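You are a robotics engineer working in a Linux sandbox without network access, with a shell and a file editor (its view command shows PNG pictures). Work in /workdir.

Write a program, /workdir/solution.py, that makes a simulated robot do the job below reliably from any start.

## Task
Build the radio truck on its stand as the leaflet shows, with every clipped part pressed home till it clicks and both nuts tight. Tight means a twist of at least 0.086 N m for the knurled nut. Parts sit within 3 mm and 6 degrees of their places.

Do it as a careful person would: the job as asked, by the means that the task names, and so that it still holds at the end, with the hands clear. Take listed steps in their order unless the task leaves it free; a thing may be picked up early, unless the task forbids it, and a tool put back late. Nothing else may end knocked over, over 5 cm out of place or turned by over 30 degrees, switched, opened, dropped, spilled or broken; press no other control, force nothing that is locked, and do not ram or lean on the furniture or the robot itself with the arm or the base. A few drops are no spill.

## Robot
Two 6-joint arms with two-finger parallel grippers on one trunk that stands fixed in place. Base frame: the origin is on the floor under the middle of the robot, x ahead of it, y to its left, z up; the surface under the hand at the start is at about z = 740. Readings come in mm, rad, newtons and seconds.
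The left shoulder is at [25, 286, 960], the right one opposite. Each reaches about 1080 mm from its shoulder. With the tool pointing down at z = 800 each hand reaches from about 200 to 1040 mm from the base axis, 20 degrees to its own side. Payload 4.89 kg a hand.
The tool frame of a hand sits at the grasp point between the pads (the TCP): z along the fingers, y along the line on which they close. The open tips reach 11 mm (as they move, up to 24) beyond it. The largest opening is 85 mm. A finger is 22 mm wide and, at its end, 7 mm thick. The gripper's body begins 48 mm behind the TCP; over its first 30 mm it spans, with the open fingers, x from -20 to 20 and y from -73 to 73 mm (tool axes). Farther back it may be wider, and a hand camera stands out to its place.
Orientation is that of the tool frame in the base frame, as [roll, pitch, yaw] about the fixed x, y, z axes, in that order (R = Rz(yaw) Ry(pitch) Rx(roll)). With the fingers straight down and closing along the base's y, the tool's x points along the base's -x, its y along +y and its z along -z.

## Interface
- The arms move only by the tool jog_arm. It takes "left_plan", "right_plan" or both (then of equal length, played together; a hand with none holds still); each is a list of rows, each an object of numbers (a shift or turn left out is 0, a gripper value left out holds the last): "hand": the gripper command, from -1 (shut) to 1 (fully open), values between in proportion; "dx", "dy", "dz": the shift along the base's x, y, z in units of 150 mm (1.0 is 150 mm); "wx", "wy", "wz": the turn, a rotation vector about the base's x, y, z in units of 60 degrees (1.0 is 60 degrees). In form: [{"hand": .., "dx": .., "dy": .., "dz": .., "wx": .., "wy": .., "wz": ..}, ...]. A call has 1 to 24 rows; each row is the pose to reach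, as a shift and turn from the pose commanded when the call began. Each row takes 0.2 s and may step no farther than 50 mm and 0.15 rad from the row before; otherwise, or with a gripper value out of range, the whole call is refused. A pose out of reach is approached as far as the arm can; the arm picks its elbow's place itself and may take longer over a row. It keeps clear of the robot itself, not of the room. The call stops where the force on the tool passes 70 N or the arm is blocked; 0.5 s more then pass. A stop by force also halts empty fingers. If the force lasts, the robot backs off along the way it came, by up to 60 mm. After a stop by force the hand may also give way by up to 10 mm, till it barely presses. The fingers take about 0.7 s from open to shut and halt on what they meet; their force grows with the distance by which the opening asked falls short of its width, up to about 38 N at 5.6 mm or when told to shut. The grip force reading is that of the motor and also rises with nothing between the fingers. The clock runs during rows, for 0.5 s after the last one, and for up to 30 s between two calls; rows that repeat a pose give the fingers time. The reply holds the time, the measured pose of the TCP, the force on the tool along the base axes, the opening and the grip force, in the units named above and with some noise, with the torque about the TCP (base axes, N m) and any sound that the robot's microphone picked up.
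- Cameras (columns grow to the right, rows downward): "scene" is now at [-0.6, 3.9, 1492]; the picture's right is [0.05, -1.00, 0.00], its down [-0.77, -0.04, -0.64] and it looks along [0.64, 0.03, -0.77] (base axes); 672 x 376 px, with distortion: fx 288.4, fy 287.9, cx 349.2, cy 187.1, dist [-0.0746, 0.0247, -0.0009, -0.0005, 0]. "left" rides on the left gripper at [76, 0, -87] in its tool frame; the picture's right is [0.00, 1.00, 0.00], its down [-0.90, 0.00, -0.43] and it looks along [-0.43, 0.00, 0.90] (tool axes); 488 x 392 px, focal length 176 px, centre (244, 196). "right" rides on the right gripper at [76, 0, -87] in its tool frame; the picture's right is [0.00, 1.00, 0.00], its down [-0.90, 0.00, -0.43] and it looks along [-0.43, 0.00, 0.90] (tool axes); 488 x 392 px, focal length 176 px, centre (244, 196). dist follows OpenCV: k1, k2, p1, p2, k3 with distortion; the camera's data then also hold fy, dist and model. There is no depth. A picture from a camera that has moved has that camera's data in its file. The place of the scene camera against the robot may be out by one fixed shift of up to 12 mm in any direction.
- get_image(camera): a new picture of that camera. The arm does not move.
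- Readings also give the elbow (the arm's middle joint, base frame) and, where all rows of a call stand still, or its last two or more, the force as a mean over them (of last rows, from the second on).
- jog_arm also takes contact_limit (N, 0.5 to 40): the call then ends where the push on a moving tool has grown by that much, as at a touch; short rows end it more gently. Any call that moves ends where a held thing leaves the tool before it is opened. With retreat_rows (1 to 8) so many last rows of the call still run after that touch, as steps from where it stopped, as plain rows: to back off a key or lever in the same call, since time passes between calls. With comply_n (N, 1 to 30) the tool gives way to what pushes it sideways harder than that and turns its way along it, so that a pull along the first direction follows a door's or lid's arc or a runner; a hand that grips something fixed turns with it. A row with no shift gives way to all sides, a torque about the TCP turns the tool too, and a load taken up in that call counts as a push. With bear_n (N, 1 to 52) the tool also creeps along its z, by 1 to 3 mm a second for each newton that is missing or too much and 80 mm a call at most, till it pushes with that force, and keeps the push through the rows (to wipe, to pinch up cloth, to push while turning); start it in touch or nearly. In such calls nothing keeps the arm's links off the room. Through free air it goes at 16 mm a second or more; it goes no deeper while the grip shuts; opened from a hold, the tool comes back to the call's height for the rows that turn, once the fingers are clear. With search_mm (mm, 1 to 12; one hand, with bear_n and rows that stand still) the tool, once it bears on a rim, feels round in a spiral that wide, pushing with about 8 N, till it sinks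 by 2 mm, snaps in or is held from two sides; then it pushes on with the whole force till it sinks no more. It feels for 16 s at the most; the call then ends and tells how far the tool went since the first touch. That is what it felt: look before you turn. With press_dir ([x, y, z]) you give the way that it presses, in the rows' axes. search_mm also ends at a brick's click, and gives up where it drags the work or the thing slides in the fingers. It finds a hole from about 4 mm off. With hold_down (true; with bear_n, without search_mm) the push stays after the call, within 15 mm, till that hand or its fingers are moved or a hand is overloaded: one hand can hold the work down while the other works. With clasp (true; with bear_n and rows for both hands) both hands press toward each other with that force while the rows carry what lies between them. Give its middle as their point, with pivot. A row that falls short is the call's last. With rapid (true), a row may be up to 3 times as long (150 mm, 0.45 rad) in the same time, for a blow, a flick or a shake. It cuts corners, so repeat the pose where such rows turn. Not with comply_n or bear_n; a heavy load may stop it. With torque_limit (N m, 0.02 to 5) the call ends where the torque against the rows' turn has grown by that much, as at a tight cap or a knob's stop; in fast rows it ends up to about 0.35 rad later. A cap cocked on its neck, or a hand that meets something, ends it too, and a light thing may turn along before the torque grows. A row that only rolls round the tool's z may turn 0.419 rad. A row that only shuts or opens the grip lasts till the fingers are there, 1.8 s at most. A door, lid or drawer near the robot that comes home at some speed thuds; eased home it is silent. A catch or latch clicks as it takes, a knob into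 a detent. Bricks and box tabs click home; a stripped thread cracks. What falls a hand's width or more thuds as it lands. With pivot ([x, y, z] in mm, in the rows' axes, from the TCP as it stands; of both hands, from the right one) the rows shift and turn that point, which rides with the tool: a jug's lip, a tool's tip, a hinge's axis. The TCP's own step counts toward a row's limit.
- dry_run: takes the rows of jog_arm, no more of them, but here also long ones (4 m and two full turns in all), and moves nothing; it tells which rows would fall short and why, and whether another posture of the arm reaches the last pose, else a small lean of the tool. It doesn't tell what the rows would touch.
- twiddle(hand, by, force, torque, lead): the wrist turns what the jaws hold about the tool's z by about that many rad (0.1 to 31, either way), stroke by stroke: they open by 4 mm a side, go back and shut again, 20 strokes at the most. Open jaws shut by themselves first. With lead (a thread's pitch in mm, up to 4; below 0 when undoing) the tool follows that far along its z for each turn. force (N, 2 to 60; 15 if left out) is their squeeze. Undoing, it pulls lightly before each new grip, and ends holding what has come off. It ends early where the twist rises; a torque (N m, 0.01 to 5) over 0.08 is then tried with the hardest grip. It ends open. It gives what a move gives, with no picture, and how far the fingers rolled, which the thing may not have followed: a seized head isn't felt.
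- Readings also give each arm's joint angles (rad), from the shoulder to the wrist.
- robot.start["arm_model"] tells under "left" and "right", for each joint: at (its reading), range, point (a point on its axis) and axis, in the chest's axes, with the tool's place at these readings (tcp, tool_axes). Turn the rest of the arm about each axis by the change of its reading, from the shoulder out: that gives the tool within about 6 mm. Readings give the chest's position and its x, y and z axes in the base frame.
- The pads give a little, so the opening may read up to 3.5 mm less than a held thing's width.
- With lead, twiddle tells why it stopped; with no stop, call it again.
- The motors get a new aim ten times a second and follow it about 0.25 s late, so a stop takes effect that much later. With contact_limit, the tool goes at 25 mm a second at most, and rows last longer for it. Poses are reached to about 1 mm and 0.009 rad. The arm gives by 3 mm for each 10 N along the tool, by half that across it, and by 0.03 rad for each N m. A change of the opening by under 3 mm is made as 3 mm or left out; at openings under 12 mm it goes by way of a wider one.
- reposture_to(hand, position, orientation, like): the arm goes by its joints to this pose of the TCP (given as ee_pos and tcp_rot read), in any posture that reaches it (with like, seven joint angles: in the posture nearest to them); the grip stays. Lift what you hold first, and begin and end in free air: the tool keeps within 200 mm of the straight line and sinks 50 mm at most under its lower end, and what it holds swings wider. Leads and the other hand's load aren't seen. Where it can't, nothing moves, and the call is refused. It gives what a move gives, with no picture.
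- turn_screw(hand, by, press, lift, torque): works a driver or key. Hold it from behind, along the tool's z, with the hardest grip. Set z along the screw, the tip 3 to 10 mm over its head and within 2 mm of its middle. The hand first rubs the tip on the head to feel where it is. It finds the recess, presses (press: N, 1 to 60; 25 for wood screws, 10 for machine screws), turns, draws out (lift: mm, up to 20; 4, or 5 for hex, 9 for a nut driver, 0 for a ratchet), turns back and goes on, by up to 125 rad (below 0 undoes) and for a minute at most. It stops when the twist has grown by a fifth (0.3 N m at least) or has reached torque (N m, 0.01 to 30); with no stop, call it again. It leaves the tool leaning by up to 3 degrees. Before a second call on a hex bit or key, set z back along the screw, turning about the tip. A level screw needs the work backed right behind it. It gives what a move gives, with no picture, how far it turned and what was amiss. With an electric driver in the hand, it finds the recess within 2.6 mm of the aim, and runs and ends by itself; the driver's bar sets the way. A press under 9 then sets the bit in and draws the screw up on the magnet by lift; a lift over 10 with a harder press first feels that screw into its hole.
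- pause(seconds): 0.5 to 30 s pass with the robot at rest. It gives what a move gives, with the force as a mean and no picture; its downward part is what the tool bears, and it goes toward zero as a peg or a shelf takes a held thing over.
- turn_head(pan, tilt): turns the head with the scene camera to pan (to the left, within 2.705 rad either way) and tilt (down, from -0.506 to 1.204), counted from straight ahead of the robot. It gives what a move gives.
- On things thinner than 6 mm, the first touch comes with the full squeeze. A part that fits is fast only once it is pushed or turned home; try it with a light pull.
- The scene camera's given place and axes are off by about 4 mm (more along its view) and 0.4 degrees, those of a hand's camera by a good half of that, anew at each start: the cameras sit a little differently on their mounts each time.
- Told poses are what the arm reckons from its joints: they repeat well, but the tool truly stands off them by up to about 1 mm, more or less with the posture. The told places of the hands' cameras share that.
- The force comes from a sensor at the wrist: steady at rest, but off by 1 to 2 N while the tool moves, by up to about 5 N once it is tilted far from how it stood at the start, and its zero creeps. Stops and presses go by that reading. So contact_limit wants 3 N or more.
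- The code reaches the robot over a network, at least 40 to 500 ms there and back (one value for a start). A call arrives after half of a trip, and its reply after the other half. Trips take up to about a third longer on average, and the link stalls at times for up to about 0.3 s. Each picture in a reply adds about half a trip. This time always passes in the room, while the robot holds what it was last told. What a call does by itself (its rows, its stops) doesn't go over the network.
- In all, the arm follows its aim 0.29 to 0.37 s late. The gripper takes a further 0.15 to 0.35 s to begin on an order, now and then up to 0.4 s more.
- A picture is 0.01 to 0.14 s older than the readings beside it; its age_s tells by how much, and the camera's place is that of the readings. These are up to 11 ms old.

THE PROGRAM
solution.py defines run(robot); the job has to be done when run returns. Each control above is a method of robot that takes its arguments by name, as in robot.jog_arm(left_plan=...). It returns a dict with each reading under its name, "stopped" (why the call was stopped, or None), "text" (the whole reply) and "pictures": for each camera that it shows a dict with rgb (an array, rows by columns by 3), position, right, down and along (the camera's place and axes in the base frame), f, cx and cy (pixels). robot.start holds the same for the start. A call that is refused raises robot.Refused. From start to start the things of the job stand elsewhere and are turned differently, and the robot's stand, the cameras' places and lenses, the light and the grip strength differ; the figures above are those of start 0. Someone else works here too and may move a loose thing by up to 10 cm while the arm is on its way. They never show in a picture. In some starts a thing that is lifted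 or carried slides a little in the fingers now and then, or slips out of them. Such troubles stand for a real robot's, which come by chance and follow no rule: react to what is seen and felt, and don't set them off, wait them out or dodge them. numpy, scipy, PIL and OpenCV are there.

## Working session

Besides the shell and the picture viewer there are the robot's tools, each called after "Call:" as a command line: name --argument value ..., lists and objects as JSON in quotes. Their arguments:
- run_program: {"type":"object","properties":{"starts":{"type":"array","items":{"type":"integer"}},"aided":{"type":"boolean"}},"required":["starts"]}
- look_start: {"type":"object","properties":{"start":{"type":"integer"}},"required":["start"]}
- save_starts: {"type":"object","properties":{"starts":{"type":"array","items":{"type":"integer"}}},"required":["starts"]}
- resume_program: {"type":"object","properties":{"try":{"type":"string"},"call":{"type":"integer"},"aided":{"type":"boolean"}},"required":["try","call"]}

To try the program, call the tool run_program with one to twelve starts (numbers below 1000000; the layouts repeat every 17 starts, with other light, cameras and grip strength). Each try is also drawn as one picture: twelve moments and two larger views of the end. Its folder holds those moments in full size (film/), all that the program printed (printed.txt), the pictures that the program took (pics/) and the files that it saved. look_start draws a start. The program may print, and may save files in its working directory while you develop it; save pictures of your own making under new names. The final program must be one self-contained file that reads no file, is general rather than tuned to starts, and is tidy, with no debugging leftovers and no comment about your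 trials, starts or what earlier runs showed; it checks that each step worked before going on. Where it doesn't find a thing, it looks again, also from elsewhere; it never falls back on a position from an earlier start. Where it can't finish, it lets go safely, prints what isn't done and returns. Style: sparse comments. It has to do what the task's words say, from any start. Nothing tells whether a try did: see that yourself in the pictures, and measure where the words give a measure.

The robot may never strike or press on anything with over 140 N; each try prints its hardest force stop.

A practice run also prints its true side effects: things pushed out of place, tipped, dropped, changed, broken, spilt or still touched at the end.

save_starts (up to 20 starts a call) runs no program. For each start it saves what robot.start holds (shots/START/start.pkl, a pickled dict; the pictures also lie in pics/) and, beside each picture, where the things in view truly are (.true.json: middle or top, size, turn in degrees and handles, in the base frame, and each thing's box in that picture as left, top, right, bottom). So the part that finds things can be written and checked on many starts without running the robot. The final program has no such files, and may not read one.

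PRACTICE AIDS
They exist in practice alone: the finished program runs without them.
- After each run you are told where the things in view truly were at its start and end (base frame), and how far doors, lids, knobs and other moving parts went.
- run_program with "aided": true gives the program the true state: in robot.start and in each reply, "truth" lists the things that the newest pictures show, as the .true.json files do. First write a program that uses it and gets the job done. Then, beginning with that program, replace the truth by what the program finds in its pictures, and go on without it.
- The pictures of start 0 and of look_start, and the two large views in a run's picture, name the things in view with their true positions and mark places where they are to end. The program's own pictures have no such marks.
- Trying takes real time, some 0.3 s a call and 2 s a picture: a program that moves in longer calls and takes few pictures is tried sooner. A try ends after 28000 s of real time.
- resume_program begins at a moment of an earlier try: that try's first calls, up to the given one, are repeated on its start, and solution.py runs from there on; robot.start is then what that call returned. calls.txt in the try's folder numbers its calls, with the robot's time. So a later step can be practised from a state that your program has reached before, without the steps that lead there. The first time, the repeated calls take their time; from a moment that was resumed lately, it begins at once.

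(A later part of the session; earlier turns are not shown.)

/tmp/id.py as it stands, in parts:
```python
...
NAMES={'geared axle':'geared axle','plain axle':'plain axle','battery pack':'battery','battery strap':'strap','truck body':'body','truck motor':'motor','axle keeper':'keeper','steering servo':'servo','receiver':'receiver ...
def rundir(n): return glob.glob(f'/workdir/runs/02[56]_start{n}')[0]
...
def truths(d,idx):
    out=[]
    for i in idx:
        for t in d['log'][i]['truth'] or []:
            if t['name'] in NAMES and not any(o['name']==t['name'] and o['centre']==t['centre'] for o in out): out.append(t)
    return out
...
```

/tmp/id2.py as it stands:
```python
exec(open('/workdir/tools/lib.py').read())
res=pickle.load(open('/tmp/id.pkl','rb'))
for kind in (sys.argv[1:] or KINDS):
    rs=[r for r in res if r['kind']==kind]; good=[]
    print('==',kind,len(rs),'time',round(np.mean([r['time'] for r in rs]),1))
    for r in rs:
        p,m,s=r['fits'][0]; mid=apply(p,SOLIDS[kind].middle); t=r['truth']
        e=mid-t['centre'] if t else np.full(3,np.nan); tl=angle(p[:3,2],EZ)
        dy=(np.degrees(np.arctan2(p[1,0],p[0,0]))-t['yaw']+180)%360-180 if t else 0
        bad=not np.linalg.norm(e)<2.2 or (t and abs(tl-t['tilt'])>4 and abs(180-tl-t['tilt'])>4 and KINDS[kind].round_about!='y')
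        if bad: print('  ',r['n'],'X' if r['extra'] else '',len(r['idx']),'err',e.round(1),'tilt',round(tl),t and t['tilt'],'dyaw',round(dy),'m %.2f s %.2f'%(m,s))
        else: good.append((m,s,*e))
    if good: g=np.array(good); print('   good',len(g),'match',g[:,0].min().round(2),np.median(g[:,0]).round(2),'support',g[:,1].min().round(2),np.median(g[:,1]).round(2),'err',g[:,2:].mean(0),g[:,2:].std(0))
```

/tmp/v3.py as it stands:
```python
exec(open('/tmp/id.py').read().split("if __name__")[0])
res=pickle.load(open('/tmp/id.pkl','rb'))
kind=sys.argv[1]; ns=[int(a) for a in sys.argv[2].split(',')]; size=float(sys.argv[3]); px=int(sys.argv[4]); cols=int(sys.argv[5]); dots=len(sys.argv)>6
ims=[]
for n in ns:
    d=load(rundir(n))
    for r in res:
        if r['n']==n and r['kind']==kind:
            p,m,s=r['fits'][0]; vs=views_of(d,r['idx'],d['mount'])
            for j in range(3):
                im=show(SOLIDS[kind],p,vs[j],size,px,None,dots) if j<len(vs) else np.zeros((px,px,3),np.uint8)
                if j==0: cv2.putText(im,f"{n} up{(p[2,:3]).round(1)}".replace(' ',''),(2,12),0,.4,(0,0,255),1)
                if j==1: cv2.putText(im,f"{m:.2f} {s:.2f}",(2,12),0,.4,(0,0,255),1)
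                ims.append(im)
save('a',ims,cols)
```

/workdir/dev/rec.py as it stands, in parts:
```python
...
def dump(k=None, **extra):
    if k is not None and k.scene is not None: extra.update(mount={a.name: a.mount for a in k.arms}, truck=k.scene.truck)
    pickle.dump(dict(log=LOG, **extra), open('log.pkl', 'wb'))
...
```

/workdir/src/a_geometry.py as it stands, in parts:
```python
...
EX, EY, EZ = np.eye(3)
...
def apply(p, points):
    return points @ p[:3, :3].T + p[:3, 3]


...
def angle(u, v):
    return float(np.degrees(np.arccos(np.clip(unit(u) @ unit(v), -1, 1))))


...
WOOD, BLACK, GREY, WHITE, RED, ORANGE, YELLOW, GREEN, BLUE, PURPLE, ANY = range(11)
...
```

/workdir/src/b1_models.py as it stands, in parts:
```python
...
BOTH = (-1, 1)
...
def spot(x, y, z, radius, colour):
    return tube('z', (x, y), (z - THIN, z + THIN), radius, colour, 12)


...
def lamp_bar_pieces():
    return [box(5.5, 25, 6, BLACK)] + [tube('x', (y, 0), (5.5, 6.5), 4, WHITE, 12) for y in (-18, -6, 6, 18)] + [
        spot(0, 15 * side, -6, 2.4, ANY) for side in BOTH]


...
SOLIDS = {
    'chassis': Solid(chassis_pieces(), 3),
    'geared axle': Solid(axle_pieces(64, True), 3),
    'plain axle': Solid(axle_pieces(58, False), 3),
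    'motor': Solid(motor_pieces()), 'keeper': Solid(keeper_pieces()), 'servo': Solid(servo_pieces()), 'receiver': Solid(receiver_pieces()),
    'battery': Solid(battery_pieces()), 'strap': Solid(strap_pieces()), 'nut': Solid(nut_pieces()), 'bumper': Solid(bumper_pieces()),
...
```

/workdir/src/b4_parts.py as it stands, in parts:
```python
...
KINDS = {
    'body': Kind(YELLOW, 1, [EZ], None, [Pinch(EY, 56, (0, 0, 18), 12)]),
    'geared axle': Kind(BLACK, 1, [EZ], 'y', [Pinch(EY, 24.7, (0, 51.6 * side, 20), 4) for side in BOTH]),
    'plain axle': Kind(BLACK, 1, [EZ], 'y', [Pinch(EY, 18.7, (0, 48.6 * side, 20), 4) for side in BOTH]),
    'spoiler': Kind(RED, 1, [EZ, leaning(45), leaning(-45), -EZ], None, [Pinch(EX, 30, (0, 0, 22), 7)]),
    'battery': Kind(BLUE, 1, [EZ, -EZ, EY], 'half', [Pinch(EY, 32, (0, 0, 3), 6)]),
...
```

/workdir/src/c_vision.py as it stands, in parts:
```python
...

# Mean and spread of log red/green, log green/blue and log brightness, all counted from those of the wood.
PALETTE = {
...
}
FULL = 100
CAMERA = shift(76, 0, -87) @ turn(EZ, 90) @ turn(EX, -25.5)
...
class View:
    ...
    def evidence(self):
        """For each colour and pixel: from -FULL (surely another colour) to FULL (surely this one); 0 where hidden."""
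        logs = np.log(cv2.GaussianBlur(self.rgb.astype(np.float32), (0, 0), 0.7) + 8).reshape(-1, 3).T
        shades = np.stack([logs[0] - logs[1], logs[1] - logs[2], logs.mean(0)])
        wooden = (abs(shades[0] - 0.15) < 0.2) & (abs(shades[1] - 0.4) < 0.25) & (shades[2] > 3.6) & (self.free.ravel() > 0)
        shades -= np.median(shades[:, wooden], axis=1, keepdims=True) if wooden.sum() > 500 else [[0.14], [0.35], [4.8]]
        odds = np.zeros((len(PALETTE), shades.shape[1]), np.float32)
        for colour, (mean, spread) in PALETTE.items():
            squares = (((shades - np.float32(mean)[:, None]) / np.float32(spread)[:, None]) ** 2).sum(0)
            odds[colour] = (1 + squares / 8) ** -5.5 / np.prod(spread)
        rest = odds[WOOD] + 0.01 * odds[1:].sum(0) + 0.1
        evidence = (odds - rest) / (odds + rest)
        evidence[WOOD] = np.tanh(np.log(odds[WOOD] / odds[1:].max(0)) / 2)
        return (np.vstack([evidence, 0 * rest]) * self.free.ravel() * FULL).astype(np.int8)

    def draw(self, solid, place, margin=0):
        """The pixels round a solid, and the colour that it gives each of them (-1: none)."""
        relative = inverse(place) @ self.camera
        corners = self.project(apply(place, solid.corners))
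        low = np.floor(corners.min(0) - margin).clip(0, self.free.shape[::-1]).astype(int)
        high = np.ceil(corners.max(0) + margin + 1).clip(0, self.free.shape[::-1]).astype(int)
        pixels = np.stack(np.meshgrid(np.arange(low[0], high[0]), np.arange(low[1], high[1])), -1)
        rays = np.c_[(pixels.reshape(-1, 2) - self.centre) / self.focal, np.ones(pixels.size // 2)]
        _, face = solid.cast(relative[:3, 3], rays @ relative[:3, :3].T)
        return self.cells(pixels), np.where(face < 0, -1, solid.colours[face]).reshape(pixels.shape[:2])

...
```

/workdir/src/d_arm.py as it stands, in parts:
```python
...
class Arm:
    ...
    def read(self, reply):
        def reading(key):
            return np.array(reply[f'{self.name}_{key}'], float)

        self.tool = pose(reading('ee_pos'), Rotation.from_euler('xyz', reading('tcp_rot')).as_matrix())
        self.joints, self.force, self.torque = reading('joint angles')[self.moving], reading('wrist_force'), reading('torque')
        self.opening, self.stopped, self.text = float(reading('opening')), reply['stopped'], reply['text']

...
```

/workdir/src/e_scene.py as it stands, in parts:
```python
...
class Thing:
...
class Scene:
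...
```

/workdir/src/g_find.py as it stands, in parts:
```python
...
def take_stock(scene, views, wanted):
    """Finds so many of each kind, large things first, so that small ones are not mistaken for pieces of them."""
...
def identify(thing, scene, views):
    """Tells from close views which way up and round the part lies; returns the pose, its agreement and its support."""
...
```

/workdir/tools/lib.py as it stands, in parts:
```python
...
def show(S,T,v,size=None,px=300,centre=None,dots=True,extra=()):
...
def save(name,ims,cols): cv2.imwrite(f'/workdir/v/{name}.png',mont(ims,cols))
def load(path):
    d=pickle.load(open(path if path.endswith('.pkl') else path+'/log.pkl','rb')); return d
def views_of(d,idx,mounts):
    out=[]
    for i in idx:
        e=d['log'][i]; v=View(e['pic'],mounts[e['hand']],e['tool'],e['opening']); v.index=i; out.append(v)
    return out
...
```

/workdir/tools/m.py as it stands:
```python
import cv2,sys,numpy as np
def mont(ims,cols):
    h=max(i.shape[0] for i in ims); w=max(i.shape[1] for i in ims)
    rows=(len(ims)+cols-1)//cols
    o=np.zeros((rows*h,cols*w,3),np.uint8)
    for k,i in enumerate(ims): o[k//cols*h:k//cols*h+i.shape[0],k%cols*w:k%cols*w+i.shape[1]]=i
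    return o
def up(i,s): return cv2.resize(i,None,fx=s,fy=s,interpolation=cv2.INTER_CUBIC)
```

```bash
cd /workdir; python - <<'E'
import re
s=open('src/c_vision.py').read()
a=s.index('# Mean and spread of log'); b=s.index('FULL = 100')
s=s[:a]+'''# Mean, spread and correlations of log red/green, log green/blue and log brightness, counted from those of the wood.
PALETTE = {
    WOOD: ((0.01, -0.01, -0.05), (0.04, 0.05, 0.25), (0.38, -0.14, -0.18)),
    BLACK: ((-0.12, -0.3, -0.71), (0.05, 0.09, 0.36), (0.73, -0.4, -0.41)),
    GREY: ((-0.15, -0.34, 0.02), (0.05, 0.08, 0.41), (0.75, 0, 0)),
    WHITE: ((-0.13, -0.27, 0.37), (0.04, 0.09, 0.32), (0.71, -0.38, -0.39)),
    RED: ((0.75, -0.14, -0.39), (0.22, 0.15, 0.45), (0.45, -0.62, -0.72)),
    ORANGE: ((0.4, 0.4, -0.22), (0.08, 0.16, 0.39), (0.76, -0.65, -0.62)),
    YELLOW: ((0.07, 0.7, -0.21), (0.06, 0.36, 0.38), (0.46, -0.57, -0.12)),
    GREEN: ((-0.6, 0.18, -0.5), (0.18, 0.13, 0.4), (0, -0.31, -0.71)),
    BLUE: ((-0.56, -0.71, -0.16), (0.16, 0.16, 0.33), (0.77, 0, -0.09)),
    PURPLE: ((0.15, -0.9, -0.14), (0.08, 0.2, 0.33), (-0.59, -0.31, -0.28)),
}
'''+s[b:]
a=s.index("        logs = np.log(cv2.GaussianBlur(self.rgb"); b=s.index("    def draw(self")
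s=s[:a]+'''        shades = self.shades()
        odds = np.zeros((len(PALETTE), shades.shape[1]), np.float32)
        for colour, (mean, spread, (a, b, c)) in PALETTE.items():
            root = np.linalg.inv(np.linalg.cholesky(np.outer(spread, spread) * [[1, a, b], [a, 1, c], [b, c, 1]])).astype(np.float32)
            squares = ((root @ (shades - np.float32(mean)[:, None])) ** 2).sum(0)
            odds[colour] = (1 + squares / 8) ** -5.5 * np.prod(root.diagonal())
        rest = odds[WOOD] + 0.01 * odds[1:].sum(0) + 0.1
        evidence = (odds - rest) / (odds + rest)
        evidence[BLACK] = 2 * odds[BLACK] / (odds[BLACK] + rest + 0.1 * odds[WHITE]) - 1
        return (np.vstack([evidence, 0 * rest]) * self.free.ravel() * FULL).astype(np.int8)

    def shades(self):
        """The colour's tints against the wood of the whole picture, its brightness against the wood close by."""
        logs = np.log(cv2.GaussianBlur(self.rgb.astype(np.float32), (0, 0), 0.7) + 8).transpose(2, 0, 1)
        shades = np.stack([logs[0] - logs[1], logs[1] - logs[2], logs.mean(0)])
        wooden = (abs(shades[0] - 0.15) < 0.2) & (abs(shades[1] - 0.4) < 0.25) & (shades[2] > 3.6) & (self.free > 0)
        shades -= np.float32(np.median(shades[:, wooden], axis=1) if wooden.sum() > 500 else (0.14, 0.35, 4.8))[:, None, None]
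        wooden = ((abs(shades[0]) < 0.1) & (abs(shades[1]) < 0.13) & (self.free > 0)).astype(np.float32)
        sums = cv2.resize(np.dstack([wooden * shades[2], wooden]), None, fx=1 / 8, fy=1 / 8, interpolation=cv2.INTER_AREA)
        sums = cv2.GaussianBlur(sums, (0, 0), 1.2) + 0.05 * cv2.GaussianBlur(sums, (0, 0), 5)
        shades[2] -= cv2.resize(sums[..., 0] / (sums[..., 1] + 1e-3), self.free.shape[::-1])
        return shades.reshape(3, -1)

'''+s[b:]
open('src/c_vision.py','w').write(s)
s=open('src/b1_models.py').read()
s=s.replace("""        spot(0, 15 * side, -6, 2.4, ANY) for side in BOTH]""","""        spot(0, 15 * side, 6 * end, 2.4, ANY) for side in BOTH for end in BOTH]""")
open('src/b1_models.py','w').write(s)
E
grep -n "WOOD" src/*.py | grep -v "^src/b3" | head
cat > /tmp/sv.py <<'E'
exec(open('/tmp/id.py').read().split("if __name__")[0])
old=pickle.load(open('/tmp/id.pkl','rb'))
def job(n):
    r=rundir(n); d=load(r); st=load(r+'/cp_stock.pkl')
    sc=Scene(st['truck']); sc.room,sc.table=st['room'],st['table']
    views=views_of(d,st['survey'],d['mount']); t0=time.time()
    take_stock(sc,views,{k:v.count for k,v in KINDS.items()})
    tr=truths(d,range(len(d['log'])))
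    bad=[]
    for t in tr:
        k=NAMES[t['name']]
        e=min([np.linalg.norm(x.middle-t['centre']) for x in sc.loose if x.kind==k],default=999)
        if e>6 and k!='aerial': bad.append(f'{k}:{e:.0f}')
    return n,len(tr),len(sc.loose),bad,round(time.time()-t0),[(t.kind,t.place) for t in sc.loose]
if __name__=='__main__':
    import multiprocessing as mp
    with mp.Pool(2) as p: res=p.map(job,range(17),1)
    for r in res: print(*r[:5])
    pickle.dump(res,open('/tmp/sv.pkl','wb'))
E
OMP_NUM_THREADS=1 python /tmp/sv.py
```

```text
src/a_geometry.py:80:WOOD, BLACK, GREY, WHITE, RED, ORANGE, YELLOW, GREEN, BLUE, PURPLE, ANY = range(11)
src/c_vision.py:7:    WOOD: ((0.01, -0.01, -0.05), (0.04, 0.05, 0.25), (0.38, -0.14, -0.18)),
src/c_vision.py:72:        rest = odds[WOOD] + 0.01 * odds[1:].sum(0) + 0.1
0 17 19 ['spoiler:9'] 16
1 17 19 ['spoiler:7'] 16
2 17 19 ['spoiler:6'] 14
3 19 19 ['spoiler:9', 'body:87'] 14
4 18 19 ['spoiler:9'] 15
5 18 19 ['spoiler:13'] 16
6 18 19 ['spoiler:10'] 13
7 18 19 [] 16
8 17 19 ['strap:7', 'spoiler:15'] 15
9 17 19 ['spoiler:8'] 16
10 19 18 ['motor:677', 'receiver:999', 'spoiler:11'] 15
11 17 19 ['spoiler:8'] 14
12 19 19 ['spoiler:11'] 13
13 18 19 ['spoiler:14'] 13
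14 19 19 ['spoiler:8'] 16
15 17 19 ['bumper:8', 'spoiler:10'] 16
16 18 19 ['spoiler:11'] 15
```

```bash
cd /workdir; cat > /tmp/id.py <<'E'
exec(open('/workdir/tools/lib.py').read())
NAMES={'geared axle':'geared axle','plain axle':'plain axle','battery pack':'battery','battery strap':'strap','truck body':'body','truck motor':'motor','axle keeper':'keeper','steering servo':'servo','receiver':'receiver','knurled nut':'nut','bumper':'bumper','post stopper':'stopper','spoiler':'spoiler','lamp bar':'lamp bar','aerial tube':'aerial'}
def rundir(n): return glob.glob(f'/workdir/runs/02[56]_start{n}')[0]
def setup(n):
    r=rundir(n); d=load(r); st=load(r+'/cp_close.pkl')
    sc=Scene(st['truck']); sc.room,sc.table=st['room'],st['table']; sc.loose=[Thing(*t) for t in load('/tmp/sv.pkl')[n][5]]
    return d,st,sc
def truths(d,idx):
    out=[]
    for i in idx:
        for t in d['log'][i]['truth'] or []:
            if t['name'] in NAMES and not any(o['name']==t['name'] and o['centre']==t['centre'] for o in out): out.append(t)
    return out
def job(n):
    d,st,sc=setup(n); out=[]
    for kind,place,idx,extra in st['close']:
        if not idx or (sys.argv[1:] and kind not in sys.argv[1:]): continue
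        vs=views_of(d,idx,d['mount'])
        t=next((t for t in sc.loose if t.kind==kind and np.linalg.norm(t.middle-Thing(kind,place).middle)<25),None)
        extra=t is None
        t=t or Thing(kind,place)
        t0=time.time(); fits=identify(t,sc,vs)
        tr=[x for x in truths(d,range(len(d['log']))) if NAMES[x['name']]==kind]
        mid=apply(fits[0][0],t.solid.middle)
        tr=min(tr,key=lambda x:np.linalg.norm(mid-x['centre'])) if tr else None
        out.append(dict(n=n,kind=kind,guess=place,idx=idx,extra=extra,fits=fits,truth=tr,time=time.time()-t0))
    return out
if __name__=='__main__':
    import multiprocessing as mp
    with mp.Pool(2) as p: res=sum(p.map(job,range(17),1),[])
    if sys.argv[1:]: res+=[r for r in load('/tmp/id.pkl') if r['kind'] not in sys.argv[1:]]
    pickle.dump(res,open('/tmp/id.pkl','wb'))
E
export OMP_NUM_THREADS=1; time python /tmp/id.py; python /tmp/id2.py
```

```text
== body 17 time 0.8
   good 17 match 0.46 0.57 support 0.52 0.61 err [ 0.15 -0.23 -0.02] [0.69 0.48 0.32]
== geared axle 17 time 0.7
   8 X 3 err [ 192.4 -250.2   13.7] tilt 0 144 dyaw 159 m 0.44 s 0.41
   good 16 match 0.69 0.73 support 0.49 0.55 err [-0.04 -0.23 -0.34] [0.17 0.52 0.49]
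== plain axle 19 time 0.5
   8 X 3 err [ 156.1 -502.4   -9.6] tilt 5 0 dyaw 24 m -0.73 s 0.22
   12 X 1 err [ 133.7 -270.7   -5.2] tilt 12 0 dyaw 127 m -0.84 s 0.26
   good 17 match 0.56 0.72 support 0.5 0.56 err [ 0.06 -0.12 -0.22] [0.29 0.46 0.51]
== spoiler 17 time 0.7
   5  3 err [ 0.2 -2.3 -0.7] tilt 36 45 dyaw -2 m 0.88 s 0.55
   7  3 err [-0.3 -1.8 -1.6] tilt 48 60 dyaw -2 m 0.84 s 0.47
   good 15 match 0.81 0.86 support 0.45 0.61 err [0.23 0.04 0.7 ] [0.41 0.46 0.66]
== battery 17 time 0.3
   13  3 err [-0.6  1.8 -1.4] tilt 4 0 dyaw 1 m 0.55 s 0.54
   15  1 err [-0.3  2.4 -2.5] tilt 3 0 dyaw 180 m 0.86 s 0.77
   good 15 match 0.64 0.77 support 0.51 0.62 err [0.08 0.16 0.02] [0.29 0.51 0.25]
== keeper 34 time 0.5
   5  2 err [-0.4 -0.3 -0.5] tilt 5 0 dyaw -1 m 0.93 s 0.55
   good 33 match 0.85 0.92 support 0.57 0.69 err [-0.09 -0.08 -0.56] [0.28 0.47 0.46]
== bumper 34 time 0.4
   good 34 match 0.56 0.83 support 0.66 0.81 err [ 0.11 -0.02 -0.17] [0.45 0.52 0.52]
== motor 18 time 0.5
   4  1 err [ 0.7 -2.   1.4] tilt 2 3 dyaw 2 m 0.56 s 0.72
   10 X 2 err [ 0.3 -2.5  8.4] tilt 1 90 dyaw -161 m -0.60 s 0.23
   10  3 err [ 110.8 -663.3   -2.1] tilt 53 90 dyaw 164 m -0.02 s 0.36
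   good 15 match 0.46 0.57 support 0.51 0.64 err [-0.02  0.09 -0.14] [0.44 0.5  0.32]
== servo 17 time 0.6
   12  3 err [ 4.1 -2.   1.5] tilt 93 131 dyaw -89 m 0.73 s 0.51
   good 16 match 0.78 0.87 support 0.54 0.69 err [-0.21 -0.06 -0.1 ] [0.35 0.55 0.45]
== receiver 17 time 0.4
   7  3 err [ 0.3 -0.1  0.4] tilt 180 90 dyaw -180 m 0.88 s 0.71
   9  1 err [-0.9 -0.4  0.5] tilt 94 0 dyaw -179 m 0.89 s 0.49
   12  3 err [ 1.   0.  -0.5] tilt 176 0 dyaw -1 m 0.76 s 0.77
   good 14 match 0.39 0.62 support 0.52 0.78 err [-0.02 -0.3  -0.08] [0.26 0.43 0.48]
== strap 17 time 0.4
   good 17 match 0.54 0.68 support 0.63 0.73 err [-0.17 -0.26  0.14] [0.32 0.5  0.36]
== lamp bar 17 time 0.7
   0  3 err [nan nan nan] tilt 90 None dyaw 0 m 0.23 s 0.75
   1  3 err [nan nan nan] tilt 156 None dyaw 0 m 0.55 s 0.79
   2  3 err [nan nan nan] tilt 180 None dyaw 0 m 0.63 s 0.75
   5  3 err [ 0.9 -0.9 -0.1] tilt 6 0 dyaw 0 m 0.48 s 0.73
   7 X 3 err [-22.9 257.5  -2.4] tilt 97 0 dyaw 97 m -0.55 s 0.26
   8  3 err [nan nan nan] tilt 0 None dyaw 0 m 0.51 s 0.72
   9  3 err [nan nan nan] tilt 0 None dyaw 0 m 0.59 s 0.72
   11  3 err [nan nan nan] tilt 4 None dyaw 0 m 0.60 s 0.70
   13  3 err [0.8 0.7 0.6] tilt 175 0 dyaw 0 m 0.58 s 0.73
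   15  3 err [nan nan nan] tilt 2 None dyaw 0 m 0.52 s 0.69
   good 7 match 0.54 0.62 support 0.69 0.77 err [-0.21  0.01 -0.17] [0.27 0.45 0.62]
== nut 34 time 0.3
   1  3 err [-0.7  0.7  1.1] tilt 5 0 dyaw 6 m 0.77 s 0.67
   3  1 err [ 3.   1.6 -1.1] tilt 8 0 dyaw -108 m 0.86 s 0.68
   4  3 err [ 0.2 -0.2  0.6] tilt 7 0 dyaw 74 m 0.61 s 0.65
   5  3 err [-0.3 -1.2  0.8] tilt 9 0 dyaw -46 m 0.57 s 0.52
   8  3 err [-0.4 -0.6  0.8] tilt 7 0 dyaw -134 m 0.69 s 0.67
   9  3 err [ 0.2 -0.9  0.7] tilt 6 0 dyaw 27 m 0.33 s 0.66
   12  3 err [1.  0.5 3.5] tilt 11 0 dyaw -56 m 0.33 s 0.49
   13  3 err [-0.7 -0.7  0.3] tilt 6 0 dyaw 101 m 0.68 s 0.58
   13  3 err [-2.3 -0.5  2.9] tilt 73 0 dyaw 32 m 0.60 s 0.48
   15  3 err [ 1.9 -0.9  1.3] tilt 7 0 dyaw -174 m 0.73 s 0.71
   good 24 match 0.43 0.74 support 0.52 0.64 err [ 0.07 -0.05  0.45] [0.23 0.36 0.42]
== stopper 53 time 0.3
   0 X 3 err [-26.7  98.5  -1.7] tilt 88 0 dyaw 64 m -0.92 s 0.30
   1 X 3 err [-42.7 -90.3   0.2] tilt 89 0 dyaw 24 m -0.96 s 0.34
   2 X 3 err [-258.3   77.1   -1.2] tilt 92 0 dyaw 32 m 0.31 s 0.43
   3 X 3 err [-74.7 161.    0.5] tilt 89 0 dyaw 101 m -0.90 s 0.37
   3 X 3 err [-74.8 109.1  -0.3] tilt 85 0 dyaw 88 m -0.83 s 0.34
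   4 X 3 err [ 70.4 116.5  12.1] tilt 85 0 dyaw -89 m -0.79 s 0.28
   5 X 3 err [-192.7  137.3   -1.6] tilt 87 0 dyaw 8 m -0.91 s 0.32
   7  3 err [ 0.5  0.  -0.1] tilt 14 0 dyaw -146 m 0.39 s 0.56
   7 X 3 err [-106.1  167.3    0.2] tilt 90 0 dyaw 18 m 0.34 s 0.45
   7  3 err [-0.3 -1.  -0.3] tilt 12 0 dyaw 38 m 0.30 s 0.57
   8 X 3 err [-165.1  172.6   -3. ] tilt 93 0 dyaw 33 m -0.87 s 0.30
   9 X 3 err [ 48.4 -50.7  12.8] tilt 18 0 dyaw -57 m -0.28 s 0.44
   11 X 3 err [ 50.6 150.9  14.5] tilt 91 0 dyaw -56 m 0.46 s 0.54
   12 X 3 err [-60.9 151.8  -4.3] tilt 94 0 dyaw -86 m 0.49 s 0.50
   12 X 3 err [-75.2 110.   -3.7] tilt 90 0 dyaw -108 m 0.51 s 0.46
   13  3 err [ 0.3  0.2 -1. ] tilt 9 0 dyaw -51 m 0.35 s 0.59
   13 X 3 err [-46.4  -6.3   0.8] tilt 88 0 dyaw -119 m -0.79 s 0.31
   14 X 3 err [ 18.7 158.6  13.8] tilt 52 87 dyaw -179 m -0.93 s 0.30
   15 X 3 err [-67.1  23.8  -0.4] tilt 87 0 dyaw -75 m -0.93 s 0.34
   15  3 err [ 0.2  0.2 -0.3] tilt 6 0 dyaw -130 m 0.37 s 0.68
   15 X 3 err [-64.6 -27.3  -0.9] tilt 89 0 dyaw 122 m -0.90 s 0.33
   16 X 3 err [-122.5  146.2   -2.6] tilt 81 0 dyaw -23 m -0.80 s 0.49
   16 X 3 err [190.3 -28.4 -11.4] tilt 22 0 dyaw -164 m -0.84 s 0.40
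   good 30 match 0.25 0.39 support 0.56 0.69 err [-0.02 -0.13 -0.18] [0.36 0.49 0.33]
== aerial 17 time 0.1
   0  3 err [nan nan nan] tilt 0 None dyaw 0 m -0.53 s 0.77
   1  3 err [nan nan nan] tilt 0 None dyaw 0 m -0.16 s 0.79
   2  3 err [nan nan nan] tilt 0 None dyaw 0 m -0.52 s 0.69
   3  3 err [nan nan nan] tilt 0 None dyaw 0 m -0.46 s 0.80
   4  3 err [nan nan nan] tilt 0 None dyaw 0 m -0.50 s 0.69
   5  3 err [nan nan nan] tilt 0 None dyaw 0 m -0.67 s 0.72
   6  3 err [nan nan nan] tilt 0 None dyaw 0 m -0.07 s 0.79
   7  3 err [nan nan nan] tilt 0 None dyaw 0 m -0.48 s 0.67
   8  3 err [nan nan nan] tilt 0 None dyaw 0 m -0.51 s 0.74
   9  3 err [nan nan nan] tilt 0 None dyaw 0 m -0.53 s 0.74
   11  3 err [nan nan nan] tilt 0 None dyaw 0 m -0.58 s 0.72
   13  3 err [nan nan nan] tilt 0 None dyaw 0 m -0.56 s 0.73
   15  3 err [nan nan nan] tilt 0 None dyaw 0 m -0.43 s 0.76
   16  3 err [nan nan nan] tilt 0 None dyaw 0 m -0.31 s 0.82
   good 3 match -0.44 -0.43 support 0.63 0.75 err [-0.07  0.05 -1.5 ] [0.41 0.5  0.32]
real	1m25.107s
user	2m35.846s
sys	0m4.238s
```

```bash
cd /workdir; python /tmp/v3.py receiver 7,9,12,0,1,2,10,14 50 150 12; cp v/a.png v/b.png; python - <<'E'
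exec(open('/tmp/id.py').read().split("if __name__")[0])
res=pickle.load(open('/tmp/id.pkl','rb'))
ims=[]
for n,kind,size in [(12,'servo',60),(14,'stopper',35),(10,'motor',80),(12,'nut',40),(13,'nut',40),(7,'spoiler',130),(7,'stopper',35)]:
    d=load(rundir(n))
    for r in res:
        if r['n']==n and r['kind']==kind and np.linalg.norm(apply(r['fits'][0][0],SOLIDS[kind].middle)-r['truth']['centre'])<20:
            if kind=='nut' and angle(r['fits'][0][0][:3,2],EZ)<10: continue
            p,m,s=r['fits'][0]; vs=views_of(d,r['idx'],d['mount'])
            for j in range(3):
                im=show(SOLIDS[kind],p,vs[j],size,200,None,False) if j<len(vs) else np.zeros((200,200,3),np.uint8)
                if j==0: cv2.putText(im,f"{n} {kind} t{r['truth']['tilt']}",(2,12),0,.45,(0,0,255),1)
                ims.append(im)
save('a',ims,9)
E
```

```text
(no output)
```

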